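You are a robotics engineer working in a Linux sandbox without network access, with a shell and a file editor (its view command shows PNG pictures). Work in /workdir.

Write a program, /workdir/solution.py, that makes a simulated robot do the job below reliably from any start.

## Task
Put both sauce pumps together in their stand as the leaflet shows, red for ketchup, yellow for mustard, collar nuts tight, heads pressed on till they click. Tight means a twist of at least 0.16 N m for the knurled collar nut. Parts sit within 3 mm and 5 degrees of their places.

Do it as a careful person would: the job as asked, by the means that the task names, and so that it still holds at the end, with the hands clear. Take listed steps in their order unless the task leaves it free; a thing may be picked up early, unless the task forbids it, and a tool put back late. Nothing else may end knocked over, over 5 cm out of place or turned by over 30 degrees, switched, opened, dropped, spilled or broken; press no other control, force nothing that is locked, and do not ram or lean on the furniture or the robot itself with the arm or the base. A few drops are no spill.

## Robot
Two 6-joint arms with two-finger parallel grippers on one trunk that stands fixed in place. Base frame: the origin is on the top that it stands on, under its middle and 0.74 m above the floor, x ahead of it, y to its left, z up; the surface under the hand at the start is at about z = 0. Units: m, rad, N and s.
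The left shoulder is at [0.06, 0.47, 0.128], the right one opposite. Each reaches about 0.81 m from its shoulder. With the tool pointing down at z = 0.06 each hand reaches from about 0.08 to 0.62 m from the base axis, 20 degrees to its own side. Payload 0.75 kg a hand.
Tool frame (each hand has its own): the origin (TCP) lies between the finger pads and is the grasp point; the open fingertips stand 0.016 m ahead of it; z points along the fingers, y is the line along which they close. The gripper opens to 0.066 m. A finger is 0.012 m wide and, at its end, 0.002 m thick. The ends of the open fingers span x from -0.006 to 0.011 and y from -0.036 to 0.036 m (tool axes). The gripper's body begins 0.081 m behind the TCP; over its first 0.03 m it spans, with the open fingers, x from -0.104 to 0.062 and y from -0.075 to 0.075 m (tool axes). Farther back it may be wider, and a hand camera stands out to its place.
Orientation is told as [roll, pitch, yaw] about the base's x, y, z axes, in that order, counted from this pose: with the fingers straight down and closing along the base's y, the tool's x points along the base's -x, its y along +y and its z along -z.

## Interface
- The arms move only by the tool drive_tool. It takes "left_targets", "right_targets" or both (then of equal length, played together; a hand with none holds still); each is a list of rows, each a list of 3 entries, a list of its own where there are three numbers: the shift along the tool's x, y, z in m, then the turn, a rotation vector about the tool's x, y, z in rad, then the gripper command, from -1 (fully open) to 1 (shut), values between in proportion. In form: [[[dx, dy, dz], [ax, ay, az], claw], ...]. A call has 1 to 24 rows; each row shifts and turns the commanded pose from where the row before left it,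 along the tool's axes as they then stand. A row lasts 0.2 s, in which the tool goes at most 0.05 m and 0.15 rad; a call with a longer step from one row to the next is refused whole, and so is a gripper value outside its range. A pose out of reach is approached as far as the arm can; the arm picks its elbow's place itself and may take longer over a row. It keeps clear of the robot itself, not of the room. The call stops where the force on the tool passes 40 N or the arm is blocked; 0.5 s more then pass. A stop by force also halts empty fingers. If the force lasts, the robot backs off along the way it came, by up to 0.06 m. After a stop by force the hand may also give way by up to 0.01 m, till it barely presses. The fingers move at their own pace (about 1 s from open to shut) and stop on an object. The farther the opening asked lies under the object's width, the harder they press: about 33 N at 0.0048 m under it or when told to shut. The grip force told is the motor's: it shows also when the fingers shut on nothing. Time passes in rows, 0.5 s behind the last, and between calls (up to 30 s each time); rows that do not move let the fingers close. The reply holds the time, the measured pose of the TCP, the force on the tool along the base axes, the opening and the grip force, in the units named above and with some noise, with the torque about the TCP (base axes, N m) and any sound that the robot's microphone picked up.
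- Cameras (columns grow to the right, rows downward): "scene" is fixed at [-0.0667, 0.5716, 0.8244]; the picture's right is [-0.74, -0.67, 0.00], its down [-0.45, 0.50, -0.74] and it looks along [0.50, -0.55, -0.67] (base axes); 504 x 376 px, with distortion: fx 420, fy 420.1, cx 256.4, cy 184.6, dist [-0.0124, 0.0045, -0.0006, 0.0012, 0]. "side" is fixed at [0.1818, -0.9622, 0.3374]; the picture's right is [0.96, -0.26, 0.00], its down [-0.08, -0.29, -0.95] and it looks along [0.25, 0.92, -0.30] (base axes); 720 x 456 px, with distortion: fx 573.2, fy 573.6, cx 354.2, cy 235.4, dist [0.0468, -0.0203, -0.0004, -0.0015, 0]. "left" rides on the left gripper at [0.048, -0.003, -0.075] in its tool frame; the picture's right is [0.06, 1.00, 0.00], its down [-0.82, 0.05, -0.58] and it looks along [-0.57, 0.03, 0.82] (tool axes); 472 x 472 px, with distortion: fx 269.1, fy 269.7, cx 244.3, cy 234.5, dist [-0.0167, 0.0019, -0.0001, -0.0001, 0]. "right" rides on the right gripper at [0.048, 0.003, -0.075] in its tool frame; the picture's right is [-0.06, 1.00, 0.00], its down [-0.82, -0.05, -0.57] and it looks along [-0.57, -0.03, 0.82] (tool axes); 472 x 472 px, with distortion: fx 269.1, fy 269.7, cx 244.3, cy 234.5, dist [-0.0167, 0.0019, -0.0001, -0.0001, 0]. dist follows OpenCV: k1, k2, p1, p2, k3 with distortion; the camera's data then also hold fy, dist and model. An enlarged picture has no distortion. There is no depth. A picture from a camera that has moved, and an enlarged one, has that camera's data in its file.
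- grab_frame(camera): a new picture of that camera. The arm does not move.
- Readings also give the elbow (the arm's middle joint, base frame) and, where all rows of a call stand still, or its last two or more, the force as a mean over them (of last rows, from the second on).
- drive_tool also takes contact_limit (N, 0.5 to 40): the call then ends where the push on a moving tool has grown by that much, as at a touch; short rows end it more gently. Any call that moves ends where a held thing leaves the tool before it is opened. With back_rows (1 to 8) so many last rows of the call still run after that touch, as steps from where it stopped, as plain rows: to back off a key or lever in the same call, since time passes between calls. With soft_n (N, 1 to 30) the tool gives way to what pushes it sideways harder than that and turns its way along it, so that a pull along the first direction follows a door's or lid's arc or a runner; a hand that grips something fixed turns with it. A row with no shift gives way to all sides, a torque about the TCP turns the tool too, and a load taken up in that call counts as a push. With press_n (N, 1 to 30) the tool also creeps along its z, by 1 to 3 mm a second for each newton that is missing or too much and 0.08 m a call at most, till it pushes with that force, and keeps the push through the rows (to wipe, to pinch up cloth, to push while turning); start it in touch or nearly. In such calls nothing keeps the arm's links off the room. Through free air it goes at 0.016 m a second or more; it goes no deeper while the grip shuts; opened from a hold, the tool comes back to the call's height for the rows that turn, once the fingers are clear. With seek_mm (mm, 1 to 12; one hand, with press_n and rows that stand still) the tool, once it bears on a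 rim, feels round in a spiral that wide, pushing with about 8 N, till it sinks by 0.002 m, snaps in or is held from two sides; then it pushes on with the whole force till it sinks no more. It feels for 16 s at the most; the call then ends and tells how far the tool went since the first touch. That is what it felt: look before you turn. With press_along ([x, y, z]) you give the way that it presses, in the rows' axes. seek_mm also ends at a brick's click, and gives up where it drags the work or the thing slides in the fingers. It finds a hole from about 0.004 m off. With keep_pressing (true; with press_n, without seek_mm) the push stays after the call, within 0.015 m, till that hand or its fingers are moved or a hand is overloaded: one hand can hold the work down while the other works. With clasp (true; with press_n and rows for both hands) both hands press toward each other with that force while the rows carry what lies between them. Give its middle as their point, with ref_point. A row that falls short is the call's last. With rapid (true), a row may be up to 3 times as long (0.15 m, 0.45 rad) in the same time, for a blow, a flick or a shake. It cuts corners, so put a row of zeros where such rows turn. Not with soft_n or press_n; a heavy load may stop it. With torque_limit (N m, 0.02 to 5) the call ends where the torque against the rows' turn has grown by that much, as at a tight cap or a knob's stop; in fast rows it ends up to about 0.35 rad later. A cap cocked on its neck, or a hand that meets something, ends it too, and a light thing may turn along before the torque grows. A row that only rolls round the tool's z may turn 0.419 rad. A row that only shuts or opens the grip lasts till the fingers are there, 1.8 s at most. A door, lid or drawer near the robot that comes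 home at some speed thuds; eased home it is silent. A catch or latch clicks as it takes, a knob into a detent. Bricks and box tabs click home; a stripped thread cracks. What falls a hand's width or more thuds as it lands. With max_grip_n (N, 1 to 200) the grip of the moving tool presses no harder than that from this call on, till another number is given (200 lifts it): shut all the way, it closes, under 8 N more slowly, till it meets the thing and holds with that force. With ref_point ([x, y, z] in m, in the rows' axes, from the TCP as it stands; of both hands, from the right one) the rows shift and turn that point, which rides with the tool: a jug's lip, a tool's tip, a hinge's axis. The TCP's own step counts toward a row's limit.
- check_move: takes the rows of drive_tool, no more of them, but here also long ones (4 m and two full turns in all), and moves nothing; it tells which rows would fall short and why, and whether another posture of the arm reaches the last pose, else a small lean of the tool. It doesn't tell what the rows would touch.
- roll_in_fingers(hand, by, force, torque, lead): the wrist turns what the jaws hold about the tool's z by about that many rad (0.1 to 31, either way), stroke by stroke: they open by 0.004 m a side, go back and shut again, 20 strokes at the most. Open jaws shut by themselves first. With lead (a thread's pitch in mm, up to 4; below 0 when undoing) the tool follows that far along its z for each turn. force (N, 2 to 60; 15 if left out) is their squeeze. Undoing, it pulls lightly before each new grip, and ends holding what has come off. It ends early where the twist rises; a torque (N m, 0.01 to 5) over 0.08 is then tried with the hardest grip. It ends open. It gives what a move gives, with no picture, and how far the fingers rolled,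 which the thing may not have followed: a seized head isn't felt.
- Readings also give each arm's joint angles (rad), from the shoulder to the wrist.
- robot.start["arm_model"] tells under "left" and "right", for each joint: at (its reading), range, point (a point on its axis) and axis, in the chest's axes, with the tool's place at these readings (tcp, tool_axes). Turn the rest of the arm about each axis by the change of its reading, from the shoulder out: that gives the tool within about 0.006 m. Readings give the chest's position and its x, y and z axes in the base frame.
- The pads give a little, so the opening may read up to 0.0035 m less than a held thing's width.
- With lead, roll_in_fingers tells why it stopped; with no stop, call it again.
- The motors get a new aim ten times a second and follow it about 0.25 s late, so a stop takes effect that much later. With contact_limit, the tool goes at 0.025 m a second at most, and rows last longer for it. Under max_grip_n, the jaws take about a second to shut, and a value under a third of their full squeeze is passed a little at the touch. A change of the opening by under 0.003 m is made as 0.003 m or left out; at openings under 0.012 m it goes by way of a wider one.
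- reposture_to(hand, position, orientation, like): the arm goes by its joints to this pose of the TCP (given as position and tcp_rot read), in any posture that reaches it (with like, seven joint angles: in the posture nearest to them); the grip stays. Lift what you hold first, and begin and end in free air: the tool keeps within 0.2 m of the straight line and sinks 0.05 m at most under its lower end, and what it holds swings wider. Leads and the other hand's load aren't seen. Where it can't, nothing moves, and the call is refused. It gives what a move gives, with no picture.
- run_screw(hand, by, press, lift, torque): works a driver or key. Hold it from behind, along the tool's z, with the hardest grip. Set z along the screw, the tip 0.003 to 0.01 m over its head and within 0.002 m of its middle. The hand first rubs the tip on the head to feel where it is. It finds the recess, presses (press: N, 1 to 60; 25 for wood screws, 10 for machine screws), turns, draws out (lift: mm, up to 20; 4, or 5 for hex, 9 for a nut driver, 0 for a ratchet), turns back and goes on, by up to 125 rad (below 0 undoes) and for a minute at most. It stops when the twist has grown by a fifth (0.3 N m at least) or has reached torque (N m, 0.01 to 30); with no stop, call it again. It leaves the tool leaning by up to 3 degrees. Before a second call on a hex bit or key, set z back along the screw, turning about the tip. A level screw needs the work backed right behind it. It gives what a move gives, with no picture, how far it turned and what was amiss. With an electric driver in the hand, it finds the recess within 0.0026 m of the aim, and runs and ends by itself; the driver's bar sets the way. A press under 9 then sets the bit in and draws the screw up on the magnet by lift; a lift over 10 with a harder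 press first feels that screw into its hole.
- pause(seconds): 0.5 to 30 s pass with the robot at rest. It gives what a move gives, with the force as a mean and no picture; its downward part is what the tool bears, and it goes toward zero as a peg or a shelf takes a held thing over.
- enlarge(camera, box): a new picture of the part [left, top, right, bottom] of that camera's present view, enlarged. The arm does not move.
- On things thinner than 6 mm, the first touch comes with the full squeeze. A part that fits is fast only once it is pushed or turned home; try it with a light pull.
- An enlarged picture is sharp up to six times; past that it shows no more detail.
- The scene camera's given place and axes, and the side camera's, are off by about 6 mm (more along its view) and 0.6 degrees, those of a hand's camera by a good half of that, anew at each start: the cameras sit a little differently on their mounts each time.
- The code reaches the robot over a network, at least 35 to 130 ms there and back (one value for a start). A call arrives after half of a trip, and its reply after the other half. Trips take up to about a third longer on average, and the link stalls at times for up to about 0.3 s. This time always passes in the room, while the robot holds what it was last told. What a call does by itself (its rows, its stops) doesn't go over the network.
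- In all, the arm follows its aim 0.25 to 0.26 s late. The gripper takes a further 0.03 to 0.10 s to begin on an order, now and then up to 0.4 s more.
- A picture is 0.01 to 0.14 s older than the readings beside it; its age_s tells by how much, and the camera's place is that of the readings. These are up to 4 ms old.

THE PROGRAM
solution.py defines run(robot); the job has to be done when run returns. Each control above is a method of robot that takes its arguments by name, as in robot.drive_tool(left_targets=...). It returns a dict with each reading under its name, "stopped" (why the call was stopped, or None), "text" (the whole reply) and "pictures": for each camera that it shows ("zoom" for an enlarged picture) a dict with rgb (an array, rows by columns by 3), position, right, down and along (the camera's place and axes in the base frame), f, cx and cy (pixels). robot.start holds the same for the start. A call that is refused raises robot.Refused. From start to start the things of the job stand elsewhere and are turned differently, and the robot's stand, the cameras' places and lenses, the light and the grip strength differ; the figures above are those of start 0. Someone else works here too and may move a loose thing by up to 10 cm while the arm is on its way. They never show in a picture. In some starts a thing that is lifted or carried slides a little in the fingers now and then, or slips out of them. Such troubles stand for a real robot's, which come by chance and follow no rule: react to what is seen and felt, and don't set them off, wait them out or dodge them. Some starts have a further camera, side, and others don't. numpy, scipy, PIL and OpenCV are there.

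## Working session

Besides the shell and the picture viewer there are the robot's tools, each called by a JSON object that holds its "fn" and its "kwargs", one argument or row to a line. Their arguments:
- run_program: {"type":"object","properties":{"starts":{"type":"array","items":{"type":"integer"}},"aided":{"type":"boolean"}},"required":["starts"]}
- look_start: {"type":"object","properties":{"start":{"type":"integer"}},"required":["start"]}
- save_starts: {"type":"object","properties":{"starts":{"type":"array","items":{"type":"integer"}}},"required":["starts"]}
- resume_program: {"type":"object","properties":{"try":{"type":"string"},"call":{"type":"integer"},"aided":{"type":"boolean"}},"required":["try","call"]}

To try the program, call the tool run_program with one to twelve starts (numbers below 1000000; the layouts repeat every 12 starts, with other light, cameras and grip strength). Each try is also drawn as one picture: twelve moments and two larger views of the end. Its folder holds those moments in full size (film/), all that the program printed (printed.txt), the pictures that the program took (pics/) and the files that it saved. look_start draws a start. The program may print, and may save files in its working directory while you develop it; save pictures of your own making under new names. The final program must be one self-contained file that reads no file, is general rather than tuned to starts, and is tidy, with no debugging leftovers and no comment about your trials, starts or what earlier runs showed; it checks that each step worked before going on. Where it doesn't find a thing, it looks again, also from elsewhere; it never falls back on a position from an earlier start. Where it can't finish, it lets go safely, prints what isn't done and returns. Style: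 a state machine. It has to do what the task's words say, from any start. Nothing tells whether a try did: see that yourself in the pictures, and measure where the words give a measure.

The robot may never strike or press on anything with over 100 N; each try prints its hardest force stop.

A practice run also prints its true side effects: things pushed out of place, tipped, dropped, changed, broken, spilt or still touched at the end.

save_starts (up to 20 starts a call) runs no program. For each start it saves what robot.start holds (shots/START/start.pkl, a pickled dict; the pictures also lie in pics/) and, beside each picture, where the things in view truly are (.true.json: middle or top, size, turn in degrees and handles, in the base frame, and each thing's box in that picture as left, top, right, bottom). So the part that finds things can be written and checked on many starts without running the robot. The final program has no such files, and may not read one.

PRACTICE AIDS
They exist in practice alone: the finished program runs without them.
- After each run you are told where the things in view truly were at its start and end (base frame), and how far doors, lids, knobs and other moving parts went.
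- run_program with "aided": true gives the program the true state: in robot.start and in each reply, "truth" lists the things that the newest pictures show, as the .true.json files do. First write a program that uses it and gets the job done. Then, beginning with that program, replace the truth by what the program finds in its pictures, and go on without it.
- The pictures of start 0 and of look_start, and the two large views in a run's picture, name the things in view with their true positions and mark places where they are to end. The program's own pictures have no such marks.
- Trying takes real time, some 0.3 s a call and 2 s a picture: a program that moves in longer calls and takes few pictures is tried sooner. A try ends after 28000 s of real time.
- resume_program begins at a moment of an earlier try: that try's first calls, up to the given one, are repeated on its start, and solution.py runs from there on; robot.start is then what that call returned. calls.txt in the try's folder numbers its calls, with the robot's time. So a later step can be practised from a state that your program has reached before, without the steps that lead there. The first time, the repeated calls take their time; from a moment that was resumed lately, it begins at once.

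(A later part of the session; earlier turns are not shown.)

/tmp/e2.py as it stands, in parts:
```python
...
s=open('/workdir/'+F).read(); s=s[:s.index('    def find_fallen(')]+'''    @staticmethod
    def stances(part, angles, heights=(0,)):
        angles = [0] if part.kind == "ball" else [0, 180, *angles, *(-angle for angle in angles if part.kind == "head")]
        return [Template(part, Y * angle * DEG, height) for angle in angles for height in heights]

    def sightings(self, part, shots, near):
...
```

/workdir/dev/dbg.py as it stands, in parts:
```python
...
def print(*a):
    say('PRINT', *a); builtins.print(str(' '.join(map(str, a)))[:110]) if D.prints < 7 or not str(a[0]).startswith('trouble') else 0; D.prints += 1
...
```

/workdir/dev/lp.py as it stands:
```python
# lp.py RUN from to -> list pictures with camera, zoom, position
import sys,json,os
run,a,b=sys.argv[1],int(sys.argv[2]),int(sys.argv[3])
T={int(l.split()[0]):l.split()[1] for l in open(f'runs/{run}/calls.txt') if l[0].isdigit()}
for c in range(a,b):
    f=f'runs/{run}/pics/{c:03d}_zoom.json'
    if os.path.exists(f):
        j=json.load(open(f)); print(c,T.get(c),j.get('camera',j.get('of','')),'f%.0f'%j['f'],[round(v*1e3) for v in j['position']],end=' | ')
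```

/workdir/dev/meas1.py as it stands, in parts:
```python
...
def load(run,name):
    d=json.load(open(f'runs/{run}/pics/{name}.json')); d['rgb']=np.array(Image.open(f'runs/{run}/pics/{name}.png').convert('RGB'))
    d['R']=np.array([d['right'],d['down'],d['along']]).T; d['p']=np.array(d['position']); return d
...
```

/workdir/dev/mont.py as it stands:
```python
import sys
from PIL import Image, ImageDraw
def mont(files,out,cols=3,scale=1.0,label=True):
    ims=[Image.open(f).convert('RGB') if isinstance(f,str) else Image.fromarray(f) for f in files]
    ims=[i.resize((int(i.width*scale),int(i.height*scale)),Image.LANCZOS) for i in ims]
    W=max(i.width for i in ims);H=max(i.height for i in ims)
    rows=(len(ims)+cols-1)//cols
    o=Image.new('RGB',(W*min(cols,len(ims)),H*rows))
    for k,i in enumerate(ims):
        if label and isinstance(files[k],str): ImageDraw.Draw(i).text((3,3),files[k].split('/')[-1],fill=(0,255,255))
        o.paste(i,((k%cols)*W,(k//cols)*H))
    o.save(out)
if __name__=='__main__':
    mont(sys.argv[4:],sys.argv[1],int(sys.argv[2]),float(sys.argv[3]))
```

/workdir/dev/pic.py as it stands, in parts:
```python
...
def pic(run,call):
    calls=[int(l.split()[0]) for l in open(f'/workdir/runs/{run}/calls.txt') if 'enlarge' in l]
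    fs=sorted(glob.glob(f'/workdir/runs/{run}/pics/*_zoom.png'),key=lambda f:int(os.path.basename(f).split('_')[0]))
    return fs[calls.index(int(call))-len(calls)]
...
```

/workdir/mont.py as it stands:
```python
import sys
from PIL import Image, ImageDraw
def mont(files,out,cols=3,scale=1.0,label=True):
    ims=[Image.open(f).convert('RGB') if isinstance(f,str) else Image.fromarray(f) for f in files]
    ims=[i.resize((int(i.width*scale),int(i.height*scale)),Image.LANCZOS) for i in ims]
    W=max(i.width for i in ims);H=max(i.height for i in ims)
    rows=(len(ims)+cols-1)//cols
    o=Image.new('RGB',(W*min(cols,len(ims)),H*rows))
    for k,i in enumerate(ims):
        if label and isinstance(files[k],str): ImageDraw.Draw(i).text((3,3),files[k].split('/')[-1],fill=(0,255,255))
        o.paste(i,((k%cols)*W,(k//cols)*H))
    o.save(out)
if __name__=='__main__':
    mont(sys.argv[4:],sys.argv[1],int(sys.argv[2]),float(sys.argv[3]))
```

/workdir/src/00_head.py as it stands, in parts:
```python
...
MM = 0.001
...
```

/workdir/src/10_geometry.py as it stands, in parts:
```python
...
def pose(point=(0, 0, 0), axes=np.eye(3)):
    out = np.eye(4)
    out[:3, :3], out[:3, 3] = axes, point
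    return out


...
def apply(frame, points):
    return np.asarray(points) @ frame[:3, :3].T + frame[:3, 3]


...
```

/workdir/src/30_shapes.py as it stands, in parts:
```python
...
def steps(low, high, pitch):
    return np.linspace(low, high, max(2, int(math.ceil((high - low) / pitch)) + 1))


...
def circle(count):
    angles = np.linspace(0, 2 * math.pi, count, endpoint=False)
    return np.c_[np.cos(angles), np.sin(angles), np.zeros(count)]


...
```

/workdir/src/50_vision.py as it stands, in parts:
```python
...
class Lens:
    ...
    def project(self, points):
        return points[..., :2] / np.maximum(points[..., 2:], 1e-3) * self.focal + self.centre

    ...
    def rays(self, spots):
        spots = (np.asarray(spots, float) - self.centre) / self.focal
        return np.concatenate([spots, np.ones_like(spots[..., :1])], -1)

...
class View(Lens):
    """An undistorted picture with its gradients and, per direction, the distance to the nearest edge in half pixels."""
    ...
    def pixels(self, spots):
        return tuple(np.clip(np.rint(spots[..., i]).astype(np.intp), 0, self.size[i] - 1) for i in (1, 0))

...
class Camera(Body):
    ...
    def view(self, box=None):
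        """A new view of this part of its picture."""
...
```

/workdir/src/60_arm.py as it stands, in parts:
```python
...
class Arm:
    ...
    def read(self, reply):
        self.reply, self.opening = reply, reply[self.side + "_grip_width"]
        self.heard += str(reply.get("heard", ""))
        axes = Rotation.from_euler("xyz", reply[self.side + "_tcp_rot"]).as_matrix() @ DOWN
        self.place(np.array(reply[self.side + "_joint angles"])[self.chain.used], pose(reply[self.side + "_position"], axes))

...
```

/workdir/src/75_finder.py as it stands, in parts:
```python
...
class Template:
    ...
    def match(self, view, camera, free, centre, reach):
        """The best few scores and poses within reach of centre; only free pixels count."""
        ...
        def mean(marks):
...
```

```bash
cd /workdir && python3 dev/lp.py 043_start60 660 900
```

```text
662 676.2  f575 [336, -20, 241] | 663 678.0  f1604 [286, -612, 366] | 664 680.0  f2782 [-13, -889, 1083] | 669 692.6  f606 [333, -22, 233] | 670 698.3  f1604 [286, -612, 366] | 671 701.1  f2782 [-13, -889, 1083] | 674 703.3  f595 [336, -25, 227] | 675 703.5  f1604 [286, -612, 366] | 676 704.8  f2782 [-13, -889, 1083] | 678 706.4  f635 [335, -23, 229] | 679 706.5  f1604 [286, -612, 366] | 680 710.0  f2782 [-13, -889, 1083] | 686 720.5  f610 [335, -22, 219] | 687 720.9  f1604 [286, -612, 366] | 688 721.1  f2782 [-13, -889, 1083] | 693 725.2  f641 [332, -20, 221] | 694 726.2  f1604 [286, -612, 366] | 695 726.5  f2782 [-13, -889, 1083] | 698 728.5  f658 [332, -18, 216] | 699 729.5  f1604 [286, -612, 366] | 700 730.5  f2782 [-13, -889, 1083] | 705 733.5  f779 [333, -20, 188] | 706 733.7  f1604 [286, -612, 366] | 707 733.9  f2782 [-13, -889, 1083] | 710 737.0  f999 [335, -19, 231] | 711 738.2  f1213 [335, -19, 231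] | 718 743.0  f263 [479, -390, 224] | 719 743.2  f1601 [479, -390, 224] | 721 745.0  f1603 [479, -390, 170] | 723 747.9  f1604 [479, -389, 155] | 725 749.1  f1441 [478, -389, 131] | 728 751.5  f938 [479, -389, 167] | 731 754.2  f263 [357, -225, 287] | 732 757.0  f780 [357, -225, 287] | 733 757.2  f1603 [295, 606, 361] | 734 757.5  f2782 [-13, -889, 1083] | 736 760.5  f821 [358, -225, 262] | 737 760.8  f1603 [295, 606, 361] | 738 762.3  f2782 [-13, -889, 1083] | 741 766.8  f837 [358, -225, 252] | 742 769.8  f1603 [295, 606, 361] | 743 769.9  f2782 [-13, -889, 1083] | 748 780.8  f848 [356, -226, 254] | 749 781.0  f1603 [295, 606, 361] | 750 781.2  f2782 [-13, -889, 1083] | 752 790.2  f832 [358, -225, 252] | 753 790.3  f1603 [295, 606, 361] | 754 793.2  f2782 [-13, -889, 1083] | 760 802.4  f748 [357, -225, 243] | 761 802.5  f3733 [-516, -1898, 1010] | 762 805.4  f1603 [295, 606, 361] | 765 809.8  f837 [352, -233, 238] | 766 812.6  f3733 [-516, -1898, 1010] | 767 812.8  f1603 [295, 606, 361] | 772 822.6  f837 [352, -234, 212] | 773 822.8  f3733 [-516, -1898, 1010] | 774 835.5  f1603 [295, 606, 361] | 777 842.7  f1251 [352, -234, 252] | 778 843.0  f1504 [352, -234, 253] | 780 843.5  f1592 [350, -197, 298] | 781 843.8  f1594 [350, -197, 298] | 783 846.9  f1594 [363, -220, 298] | 784 848.5  f1594 [363, -220, 298] | 790 861.9  f263 [321, -200, 327] | 792 865.4  f263 [342, -242, 328] | 795 869.4  f664 [336, -262, 258] | 797 878.8  f753 [250, -419, 254] | 798 879.0  f463 [-13, -889, 1083] | 799 881.8  f3733 [-516, -1898, 1010] | 801 884.5  f263 [376, -200, 330] | 803 887.5  f263 [416, -284, 329] | 805 890.4  f263 [266, -123, 326] | 807 893.4  f263 [351, -130, 330] | 809 898.0  f263 [206, -216, 326] | 811 901.1  f263 [235, -253, 329] | 813 906.9  f263 [320, -304, 329] | 815 910.4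  f263 [334, -351, 330] | 818 910.9  f263 [340, -198, 258] | 820 921.3  f263 [277, -366, 255] | 821 921.5  f463 [-13, -889, 1083] | 822 925.0  f627 [-516, -1898, 1010] | 826 936.5  f263 [332, -223, 238] | 827 940.8  f1603 [332, -223, 238] | 828 940.9  f1603 [332, -223, 238] | 829 941.2  f2778 [-13, -889, 1083] | 830 941.4  f3736 [-516, -1898, 1010] | 837 945.0  f263 [277, -250, 329] | 840 949.7  f263 [296, -293, 330] | 842 955.0  f668 [334, -263, 257] | 844 958.0  f748 [249, -420, 256] | 845 958.1  f463 [-13, -889, 1083] | 846 961.3  f3733 [-516, -1898, 1010] | 848 965.0  f263 [393, -238, 332] | 850 965.4  f263 [409, -282, 329] | 852 976.8  f263 [276, -144, 326] | 854 981.2  f263 [308, -182, 328] | 856 983.4  f263 [163, -268, 327] | 858 983.9  f263 [193, -305, 329] | 860 984.3  f263 [279, -351, 330] | 862 987.3  f263 [286, -397, 331] | 864 990.8  f564 [225, -448, 238] | 867 996.7  f630 [127, -513, 240] | 868 996.8  f2771 [-13, -889, 1083] | 869 1000.1  f3733 [-516, -1898, 1010] | 872 1004.1  f679 [242, -163, 259] | 874 1004.5  f753 [227, -339, 257] | 875 1016.2  f463 [-13, -889, 1083] | 876 1021.9  f3736 [-516, -1898, 1010] | 879 1023.4  f263 [242, -138, 203] | 880 1023.6  f1584 [242, -138, 203] | 881 1023.9  f1584 [242, -138, 203] | 882 1024.0  f2778 [-13, -889, 1083] | 883 1025.8  f1604 [295, 606, 361] | 885 1028.7  f1485 [234, -99, 149] | 886 1030.4  f1469 [234, -99, 149] | 887 1036.0  f1604 [295, 606, 361] | 888 1039.1  f2782 [-13, -889, 1083] | 894 1049.4  f263 [253, -128, 328] | 896 1049.7  f263 [286, -163, 330] | 899 1058.8  f665 [251, -131, 255] | 
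```

```bash
cd /workdir && P=runs/043_start60/pics; python3 mont.py /tmp/m.png 4 0.6 $(for c in 711 752 760 765 772 778 781 784; do echo $P/${c}_zoom.png; done); python3 dev/lp.py 043_start60 600 662
```

```text
601 624.6  f1604 [500, -296, 123] | 603 626.5  f1604 [500, -297, 108] | 606 629.3  f487 [498, -295, 142] | 607 629.5  f1604 [498, -295, 142] | 608 632.4  f1012 [498, -295, 142] | 612 640.2  f263 [356, -225, 252] | 613 640.4  f866 [356, -225, 252] | 614 640.7  f2782 [-13, -889, 1083] | 615 640.9  f1603 [296, 609, 368] | 616 642.6  f785 [356, -225, 252] | 617 643.7  f2786 [-13, -889, 1083] | 618 643.9  f1603 [296, 609, 368] | 620 644.3  f790 [357, -226, 230] | 621 645.8  f2782 [-13, -889, 1083] | 622 647.0  f1603 [296, 609, 368] | 623 648.5  f679 [357, -226, 230] | 624 649.5  f2782 [-13, -889, 1083] | 625 649.7  f1603 [296, 609, 368] | 629 653.1  f679 [357, -226, 219] | 630 653.3  f2782 [-13, -889, 1083] | 631 653.5  f1603 [296, 609, 368] | 632 653.8  f606 [357, -226, 219] | 633 655.2  f2782 [-13, -889, 1083] | 634 655.4  f1603 [296, 609, 368] | 637 657.2  f1290 [358, -225, 256] | 638 658.2  f1543 [358, -225, 256] | 643 661.0  f263 [450, 204, 191] | 644 662.4  f1494 [450, 204, 191] | 647 665.8  f1322 [449, 204, 141] | 649 666.2  f1300 [450, 204, 125] | 651 667.9  f1172 [450, 204, 104] | 654 669.3  f750 [448, 202, 140] | 656 672.1  f263 [331, -18, 253] | 657 673.3  f533 [331, -18, 253] | 658 674.6  f1604 [286, -612, 366] | 659 675.6  f2782 [-13, -889, 1083] | 
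```

View /tmp/m.png

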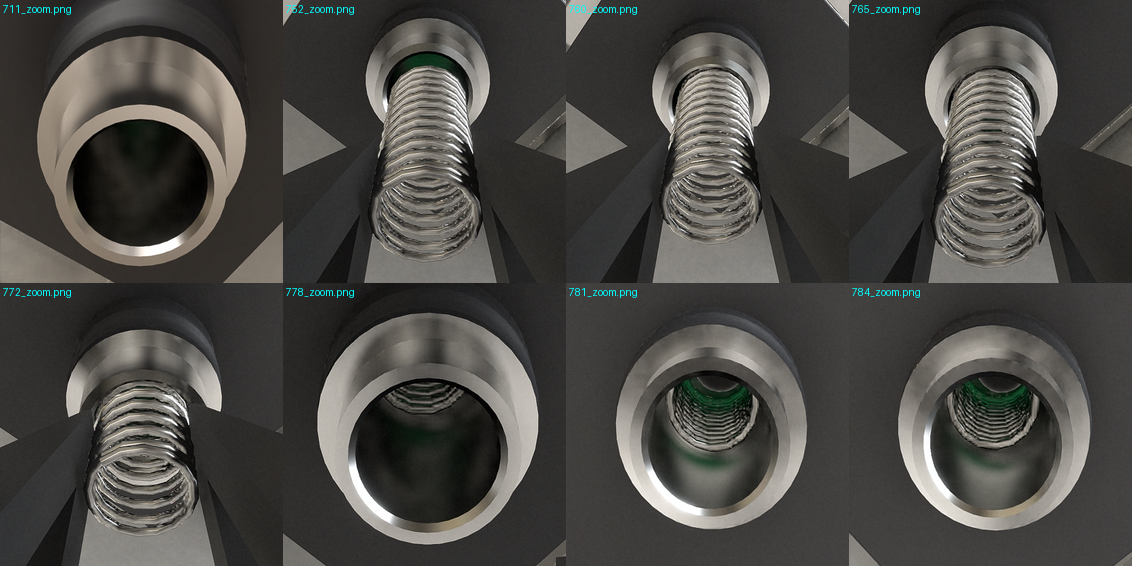

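```bash
cd /workdir && cat > dev/gb.py <<'E'
import glob,re,json
out=[]
for f in sorted(glob.glob('/workdir/runs/*/log.txt')):
    kind=None
    for l in open(f):
        if l.startswith('STATE peer'): kind=l.split()[-1]
        m=re.match(r'\s+GREEN c(\d+) ([\d.]+) off-axis (\d+)',l)
        if m: out.append((f.split('/')[-2],kind,int(m[1]),float(m[2]),int(m[3])))
json.dump(out,open('/tmp/gb.json','w'))
for k in ('ball','spring'):
    v=sorted((o[3],o[4]) for o in out if o[1]==k); print(k,len(v),' '.join('%.2f/%d'%x for x in v))
E
python3 dev/gb.py; P=runs/043_start60/pics; python3 mont.py /tmp/m.png 6 0.42 $P/638_zoom.png $(python3 -c "
import json,os
o=json.load(open('/tmp/gb.json'))
o=[x for x in o if os.path.exists('runs/%s/pics/%03d_zoom.png'%(x[0],x[2]))]
b=sorted([x for x in o if x[1]=='ball'],key=lambda x:x[3]); s=sorted([x for x in o if x[1]=='spring'],key=lambda x:-x[3])
for x in b[:8]+b[-3:]+s[:9]+s[-3:]: print('runs/%s/pics/%03d_zoom.png'%(x[0],x[2]))")
```

```text
ball 61 1.02/47 1.03/47 1.19/52 1.24/50 1.35/21 1.36/11 1.77/20 1.81/20 1.82/19 1.84/20 1.87/18 1.89/19 1.91/17 1.91/18 1.92/18 1.92/19 1.93/16 1.93/19 1.94/16 1.94/19 1.95/18 1.95/18 1.96/17 1.97/18 1.98/19 1.99/17 1.99/18 1.99/19 2.00/18 2.00/18 2.00/19 2.01/17 2.02/17 2.02/18 2.02/18 2.03/18 2.03/18 2.04/17 2.04/18 2.04/19 2.05/16 2.05/18 2.05/18 2.05/18 2.05/19 2.06/17 2.07/16 2.07/17 2.07/18 2.08/17 2.08/18 2.08/18 2.10/18 2.10/19 2.11/18 2.14/17 2.15/17 2.15/49 2.17/17 2.19/17 2.24/18
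spring 58 1.02/18 1.02/18 1.03/18 1.03/37 1.03/38 1.03/39 1.03/40 1.03/42 1.03/47 1.04/19 1.04/20 1.04/37 1.04/40 1.05/17 1.05/17 1.05/19 1.05/21 1.05/42 1.05/44 1.05/45 1.05/49 1.06/16 1.06/17 1.06/18 1.06/18 1.06/18 1.06/19 1.06/19 1.06/39 1.06/44 1.07/17 1.07/17 1.07/44 1.07/55 1.08/18 1.08/20 1.08/20 1.08/38 1.08/38 1.08/38 1.09/17 1.09/18 1.09/19 1.09/19 1.10/17 1.10/17 1.10/18 1.10/18 1.10/20 1.11/14 1.11/19 1.12/20 1.13/20 1.13/38 1.15/17 1.20/12 1.24/30 1.27/12
```

View /tmp/m.png

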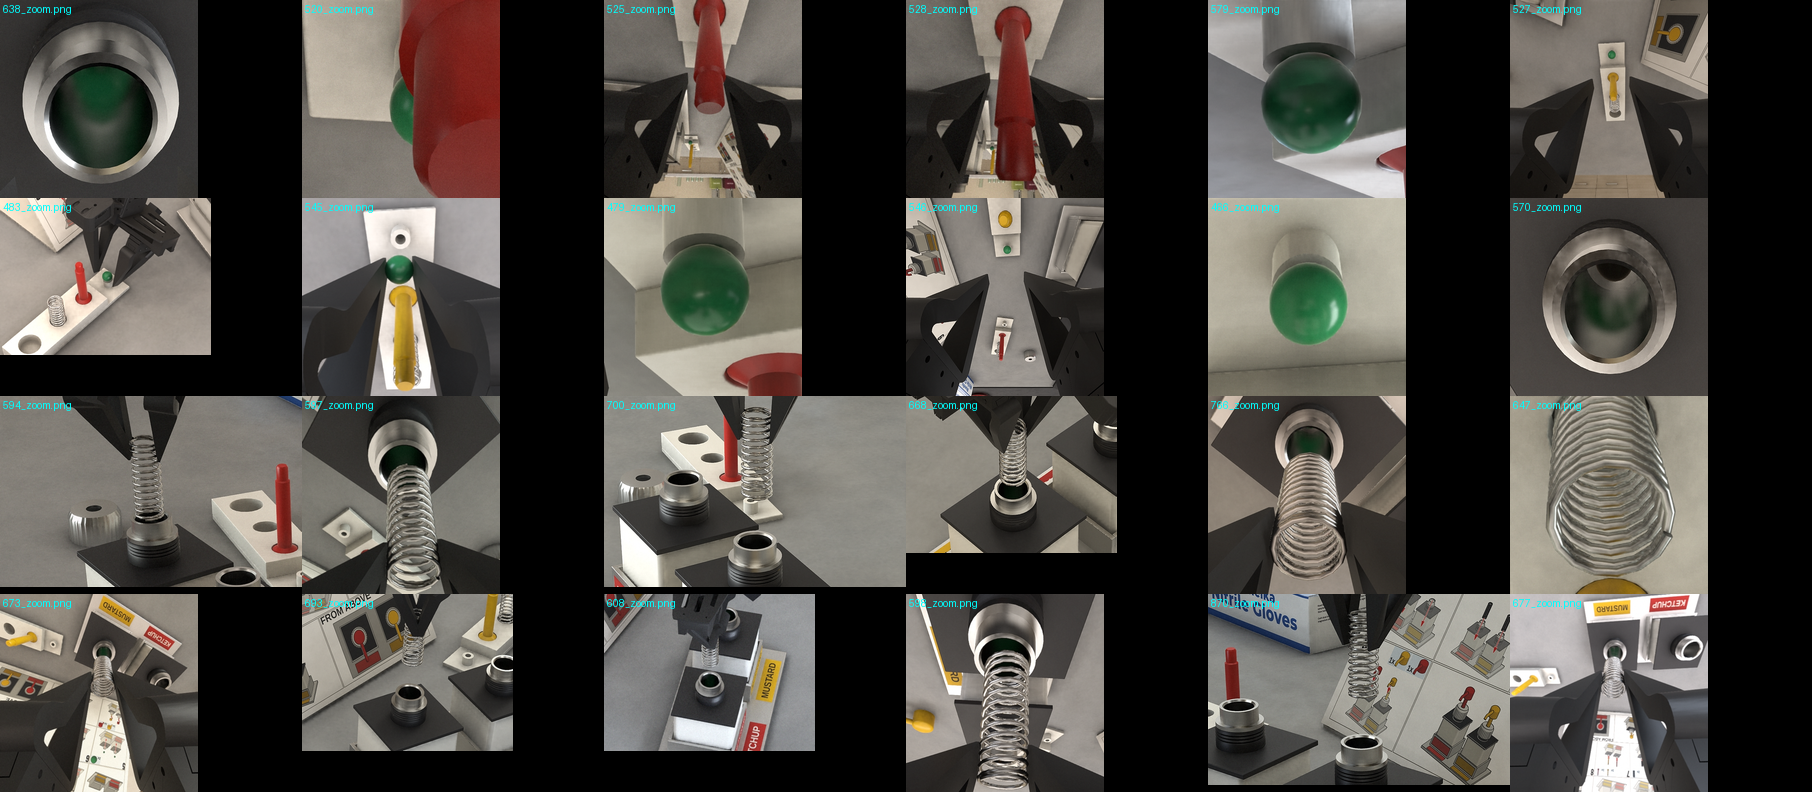

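```bash
cd /workdir && cat dev/pic.py; cat dev/ck.py; python3 - <<'E'
import json,os
o=json.load(open('/tmp/gb.json'))
print(sorted({x[0] for x in o}))
print(sum(os.path.exists('runs/%s/pics'%x[0]) for x in o),len(o))
E
```

```text
import sys,glob,os
def pic(run,call):
    calls=[int(l.split()[0]) for l in open(f'/workdir/runs/{run}/calls.txt') if 'enlarge' in l]
    fs=sorted(glob.glob(f'/workdir/runs/{run}/pics/*_zoom.png'),key=lambda f:int(os.path.basename(f).split('_')[0]))
    return fs[calls.index(int(call))-len(calls)]
if __name__=='__main__': print(' '.join(pic(sys.argv[1],c) for c in sys.argv[2:]))
# offline access to a checkpoint:  exec, then job = ck(run, call)
exec(open('/workdir/dev/off.py').read())
Thing.fallen = False
class _U(pickle.Unpickler):
    def persistent_load(s, p): return None if p == 'robot' else SHAPES[p[6:]] if p.startswith('shape:') else globals()[p[6:]]
def ck(run, call): return _U(open('/workdir/runs/%s/ck/%04d.pkl' % (run, call), 'rb')).load()
['025_start12', '025_start13', '025_start18', '025_start19', '025_start20', '025_start22', '034_start21', '034_start29', '034_start30', '034_start31', '034_start32', '034_start34', '036_start35', '036_start36', '036_start37', '036_start38', '036_start39', '040_start47', '040_start48', '040_start49', '040_start50', '040_start51', '040_start52', '042_start53', '042_start54', '042_start55', '042_start56', '042_start57', '042_start58']
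94 119
```

```bash
cd /workdir && python3 - <<'E'
import json,os,sys
sys.path.insert(0,'dev')
from pic import pic
o=[x+[pic(x[0],x[2])] for x in json.load(open('/tmp/gb.json')) if os.path.exists('runs/%s/pics'%x[0])]
json.dump(o,open('/tmp/gb2.json','w'))
b=sorted([x for x in o if x[1]=='ball'],key=lambda x:x[3]); s=sorted([x for x in o if x[1]=='spring'],key=lambda x:-x[3])
sel=b[:9]+b[-3:]+s[:9]+s[-3:]
print([(x[0][-2:],x[3],x[4]) for x in sel])
os.system('python3 mont.py /tmp/m.png 6 0.42 '+' '.join(x[5] for x in sel))
E
```

```text
[('32', 1.02, 47), ('32', 1.19, 52), ('39', 1.35, 21), ('32', 1.36, 11), ('53', 1.77, 20), ('29', 1.81, 20), ('21', 1.82, 19), ('29', 1.84, 20), ('21', 1.91, 18), ('51', 2.15, 17), ('56', 2.15, 49), ('32', 2.19, 17), ('31', 1.27, 12), ('31', 1.24, 30), ('31', 1.2, 12), ('47', 1.15, 17), ('53', 1.13, 20), ('51', 1.12, 20), ('39', 1.11, 14), ('35', 1.1, 18), ('36', 1.1, 17), ('56', 1.03, 47), ('49', 1.02, 18), ('52', 1.02, 18)]
```

View /tmp/m.png

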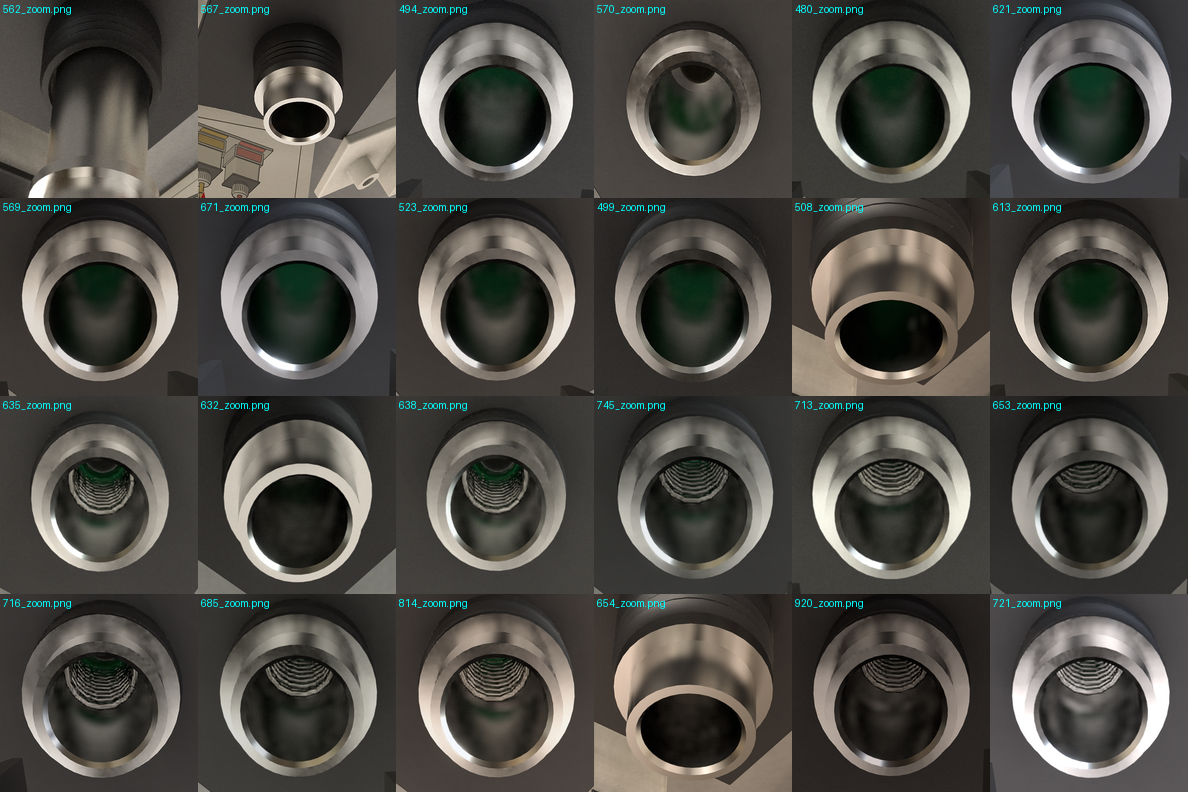

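```bash
cd /workdir && cat dev/off.py | head -20; cat > dev/gb3.py <<'E'
exec(open('/workdir/dev/off.py').read())
import json,pickle
from PIL import Image
o=json.load(open('/tmp/gb2.json')); res=[]
fits={}
def feats(view,frame):
    def spots(radii): return view.pixels(view.project(apply(frame, np.concatenate([circle(int(40*r))*r+Z*103 for r in radii])*MM)))
    mouth,rim=spots(steps(0.25,9,0.25)),spots([12.5,13])
    red,green,blue=cv2.GaussianBlur(view.rgb.astype(np.float32),(0,0),1.5).transpose(2,0,1)+6
    tint=2*green/(red+blue)
    return np.percentile(tint[mouth],90),np.median(tint[rim]),np.mean(view.distance.min(0)[mouth]==0)
def load(f):
    j=json.load(open(f[:-3]+'json')); j['rgb']=np.array(Image.open(f).convert('RGB')); return View(j,None)
for run,kind,c,g,ang,f in o:
    if run not in fits: fits[run]=pickle.load(open(f'/workdir/runs/{run}/fits.pkl','rb'))
    fr=[x for x in fits[run] if x[0]==c-1 and x[1]=='barrel']
    if not fr: continue
    frame=max(fr,key=lambda x:x[3])[2]
    a,b,e=feats(load(f),frame); res.append((kind,ang,a/b,e,b,run[-2:]))
for k in ('ball','spring'):
    print(k,' '.join('%d:%.2f/%.3f'%r[1:4] for r in sorted(res) if r[0]==k))
print('casts',np.percentile([r[4] for r in res],[0,10,50,90,100])*100)
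# start 60 by hand: centre and radius of the mouth in the 0.6 montage
for c,(x,y,r) in {711:(140,183,67),778:(424-283,451-283,72),781:(686-566,439-283,68),784:(990-849,443-283,68)}.items():
    v=load(f'/workdir/runs/043_start60/pics/{c}_zoom.png'); d=10.9*MM*v.focal/(r/.6)
    fr=pose(v.rays([x/.6,y/.6])*d-Z*103*MM); a,b,e=feats(v,fr); print(c,'%.2f %.2f %.3f'%(a,a/b,e))
E
python3 dev/gb3.py
```

```text
import glob,json,pickle,sys,os,time
sys.path.insert(0,'/workdir')
exec('\n\n'.join(open(f).read() for f in sorted(glob.glob('/workdir/src/*.py'))))
from PIL import Image
from mont import mont
np.set_printoptions(precision=1,suppress=True,linewidth=200)
U6 = np.r_[[1000] * 3, [1 / DEG] * 3]
def load(f):
    d=json.load(open(f[:-4]+'.json')); d['rgb']=np.array(Image.open(f).convert('RGB')); return d
class Fake:
    def __init__(s,n): s.start=pickle.load(open(f'/workdir/shots/{n}/start.pkl','rb'))
def show(arm,pic):
    reading=picture_pose(pic)@inv(arm.mount); arm.place(arm.chain.inverse(reading),reading); return View(pic)
def scene0(atlas):
    things=[]
    def add(kind, name, parent, local, cov): things.append(Thing(atlas, kind, name, parent, local, cov)); return things[-1]
    r = math.radians; c = on_table(1 * MM, 1 * DEG)
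    add('stand', 'stand', None, flat(.375, -.144, 0, r(-85)), c)
    add('jar', 'jar L', None, flat(.378, .032, 0, r(-84)), c); add('jar', 'jar R', None, flat(.391, -.323, 0, r(-77)), c)
    add('lid', 'lid L', None, flat(.213, .03, 0, r(-100)), c); add('lid', 'lid R', None, flat(.191, -.341, 0, r(-76)), c)
ball 11:1.38/0.162 16:1.96/0.156 16:2.03/0.159 16:2.05/0.146 16:2.12/0.156 17:1.94/0.157 17:1.96/0.158 17:2.02/0.151 17:2.04/0.165 17:2.08/0.162 17:2.09/0.169 17:2.09/0.140 17:2.11/0.133 17:2.16/0.118 17:2.22/0.156 18:1.91/0.140 18:1.94/0.169 18:1.95/0.165 18:1.99/0.178 18:2.00/0.163 18:2.00/0.159 18:2.01/0.158 18:2.01/0.167 18:2.02/0.168 18:2.03/0.117 18:2.04/0.143 18:2.04/0.139 18:2.04/0.143 18:2.05/0.144 18:2.06/0.173 18:2.08/0.148 18:2.08/0.173 18:2.08/0.146 18:2.13/0.148 19:1.81/0.126 19:1.84/0.167 19:1.86/0.172 19:1.92/0.174 19:1.95/0.178 19:1.99/0.151 19:2.04/0.140 20:1.73/0.152 20:1.83/0.160 20:1.90/0.163 21:1.31/0.148 47:1.01/0.095 49:2.15/0.288 52:1.19/0.330
spring 12:1.19/0.200 12:1.23/0.207 14:1.11/0.208 16:1.06/0.187 17:1.04/0.165 17:1.05/0.137 17:1.07/0.172 17:1.08/0.187 17:1.09/0.181 17:1.10/0.183 17:1.13/0.189 18:1.03/0.164 18:1.03/0.176 18:1.03/0.155 18:1.07/0.160 18:1.07/0.147 18:1.08/0.168 18:1.08/0.176 18:1.09/0.175 19:1.05/0.174 19:1.05/0.176 19:1.06/0.154 19:1.06/0.173 19:1.08/0.183 19:1.12/0.184 20:1.05/0.174 20:1.10/0.177 20:1.10/0.177 20:1.10/0.168 20:1.12/0.157 21:1.04/0.151 30:1.22/0.177 37:1.04/0.212 38:1.06/0.211 38:1.06/0.183 38:1.07/0.211 39:1.03/0.176 39:1.04/0.220 40:1.03/0.241 40:1.03/0.181 42:1.03/0.236 42:1.06/0.298 44:1.06/0.237 45:1.04/0.254 47:1.04/0.230 49:1.04/0.233
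casts [ 98.   98.6 100.1 102.1 103. ]
711 1.22 1.22 0.220
778 1.24 1.23 0.182
781 1.34 1.33 0.209
784 1.30 1.29 0.230
```

```bash
cd /workdir && python3 - <<'E'
s=open('dev/gb3.py').read()
s=s.replace("np.mean(view.distance.min(0)[mouth]==0)","np.percentile((green-cv2.medianBlur(green.astype(np.uint8),15))[mouth],98)/np.median(green[rim])")
open('dev/gb3.py','w').write(s)
E
python3 dev/gb3.py
```

```text
ball 11:1.38/0.024 16:1.96/0.013 16:2.03/0.017 16:2.05/0.013 16:2.12/0.013 17:1.94/0.015 17:1.96/0.014 17:2.02/0.013 17:2.04/0.013 17:2.08/0.013 17:2.09/0.014 17:2.09/0.013 17:2.11/0.014 17:2.16/0.017 17:2.22/0.015 18:1.91/0.017 18:1.94/0.013 18:1.95/0.013 18:1.99/0.013 18:2.00/0.015 18:2.00/0.014 18:2.01/0.011 18:2.01/0.013 18:2.02/0.012 18:2.03/0.015 18:2.04/0.010 18:2.04/0.015 18:2.04/0.012 18:2.05/0.013 18:2.06/0.012 18:2.08/0.016 18:2.08/0.011 18:2.08/0.012 18:2.13/0.016 19:1.81/0.012 19:1.84/0.011 19:1.86/0.013 19:1.92/0.013 19:1.95/0.011 19:1.99/0.014 19:2.04/0.014 20:1.73/0.013 20:1.83/0.008 20:1.90/0.009 21:1.31/0.012 47:1.01/0.083 49:2.15/0.014 52:1.19/0.008
spring 12:1.19/0.218 12:1.23/0.211 14:1.11/0.287 16:1.06/0.223 17:1.04/0.215 17:1.05/0.213 17:1.07/0.205 17:1.08/0.196 17:1.09/0.198 17:1.10/0.210 17:1.13/0.206 18:1.03/0.161 18:1.03/0.202 18:1.03/0.178 18:1.07/0.200 18:1.07/0.167 18:1.08/0.183 18:1.08/0.246 18:1.09/0.200 19:1.05/0.188 19:1.05/0.126 19:1.06/0.212 19:1.06/0.221 19:1.08/0.182 19:1.12/0.180 20:1.05/0.160 20:1.10/0.173 20:1.10/0.173 20:1.10/0.128 20:1.12/0.146 21:1.04/0.114 30:1.22/0.010 37:1.04/0.009 38:1.06/0.008 38:1.06/0.013 38:1.07/0.009 39:1.03/0.008 39:1.04/0.008 40:1.03/0.010 40:1.03/0.007 42:1.03/0.008 42:1.06/0.012 44:1.06/0.011 45:1.04/0.012 47:1.04/0.013 49:1.04/0.015
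casts [ 98.   98.6 100.1 102.1 103. ]
711 1.22 1.22 0.013
778 1.24 1.23 0.109
781 1.34 1.33 0.656
784 1.30 1.29 0.212
```

```bash
cd /workdir && python3 dev/lp.py 043_start61 130 260
```

```text
130 167.1  f383 [396, -280, 222] | 131 168.1  f2128 [-78, -1167, 764] | 132 169.0  f3587 [-166, -1700, 432] | 134 169.3  f383 [394, -282, 195] | 135 169.5  f2392 [-78, -1167, 764] | 136 170.9  f3736 [-166, -1700, 432] | 139 174.2  f385 [395, -281, 186] | 140 174.3  f2460 [-78, -1167, 764] | 142 174.6  f3736 [-166, -1700, 432] | 146 178.6  f383 [394, -281, 186] | 147 178.7  f2460 [-78, -1167, 764] | 148 181.4  f3736 [-166, -1700, 432] | 153 188.4  f373 [395, -281, 177] | 154 189.7  f2414 [-78, -1167, 764] | 155 189.8  f3736 [-166, -1700, 432] | 161 200.0  f370 [395, -281, 152] | 162 200.1  f2396 [-78, -1167, 764] | 163 200.4  f3736 [-166, -1700, 432] | 166 202.6  f527 [395, -281, 201] | 167 202.7  f3006 [-78, -1167, 764] | 168 202.8  f3733 [-166, -1700, 432] | 172 206.4  f263 [200, -56, 221] | 173 206.5  f932 [200, -56, 221] | 175 206.8  f584 [201, -56, 139] | 177 209.0  f516 [201, -55, 122] | 180 209.4  f435 [200, -54, 104] | 183 213.1  f409 [199, -53, 141] | 185 214.2  f263 [349, -138, 230] | 186 214.3  f428 [349, -138, 230] | 187 214.5  f3006 [-78, -1167, 764] | 188 215.9  f3736 [-166, -1700, 432] | 191 216.3  f429 [350, -139, 204] | 192 218.1  f3006 [-78, -1167, 764] | 193 219.1  f3736 [-166, -1700, 432] | 197 220.4  f429 [348, -137, 193] | 198 222.1  f3006 [-78, -1167, 764] | 199 223.0  f3738 [-166, -1700, 432] | 202 224.3  f429 [350, -138, 194] | 203 224.4  f3006 [-78, -1167, 764] | 204 225.8  f3736 [-166, -1700, 432] | 210 229.3  f412 [349, -138, 188] | 211 230.3  f3006 [-78, -1167, 764] | 212 230.4  f3736 [-166, -1700, 432] | 214 230.7  f438 [348, -138, 195] | 215 231.9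  f3006 [-78, -1167, 764] | 216 232.9  f3736 [-166, -1700, 432] | 220 235.1  f448 [357, -134, 198] | 221 235.2  f3006 [-78, -1167, 764] | 222 236.6  f3736 [-166, -1700, 432] | 226 238.8  f429 [358, -135, 195] | 227 239.8  f3006 [-78, -1167, 764] | 228 239.9  f3736 [-166, -1700, 432] | 231 241.6  f438 [358, -135, 199] | 232 243.0  f3006 [-78, -1167, 764] | 233 243.9  f3736 [-166, -1700, 432] | 238 245.9  f446 [359, -134, 198] | 239 246.0  f3006 [-78, -1167, 764] | 240 246.3  f3736 [-166, -1700, 432] | 245 248.9  f429 [358, -134, 192] | 246 250.1  f3006 [-78, -1167, 764] | 247 250.2  f3736 [-166, -1700, 432] | 249 250.5  f456 [357, -135, 197] | 250 251.7  f3006 [-78, -1167, 764] | 251 252.8  f3736 [-166, -1700, 432] | 255 254.3  f467 [368, -130, 200] | 256 256.0  f3006 [-78, -1167, 764] | 257 257.8  f3736 [-166, -1700, 432] | 
```

```bash
cd /workdir && P=runs/043_start61/pics; python3 mont.py /tmp/m.png 3 0.75 $(for c in 202 203 204 210 211 212 220 221 222 255 256 257; do echo $P/${c}_zoom.png; done)
```

```text
(no output)
```

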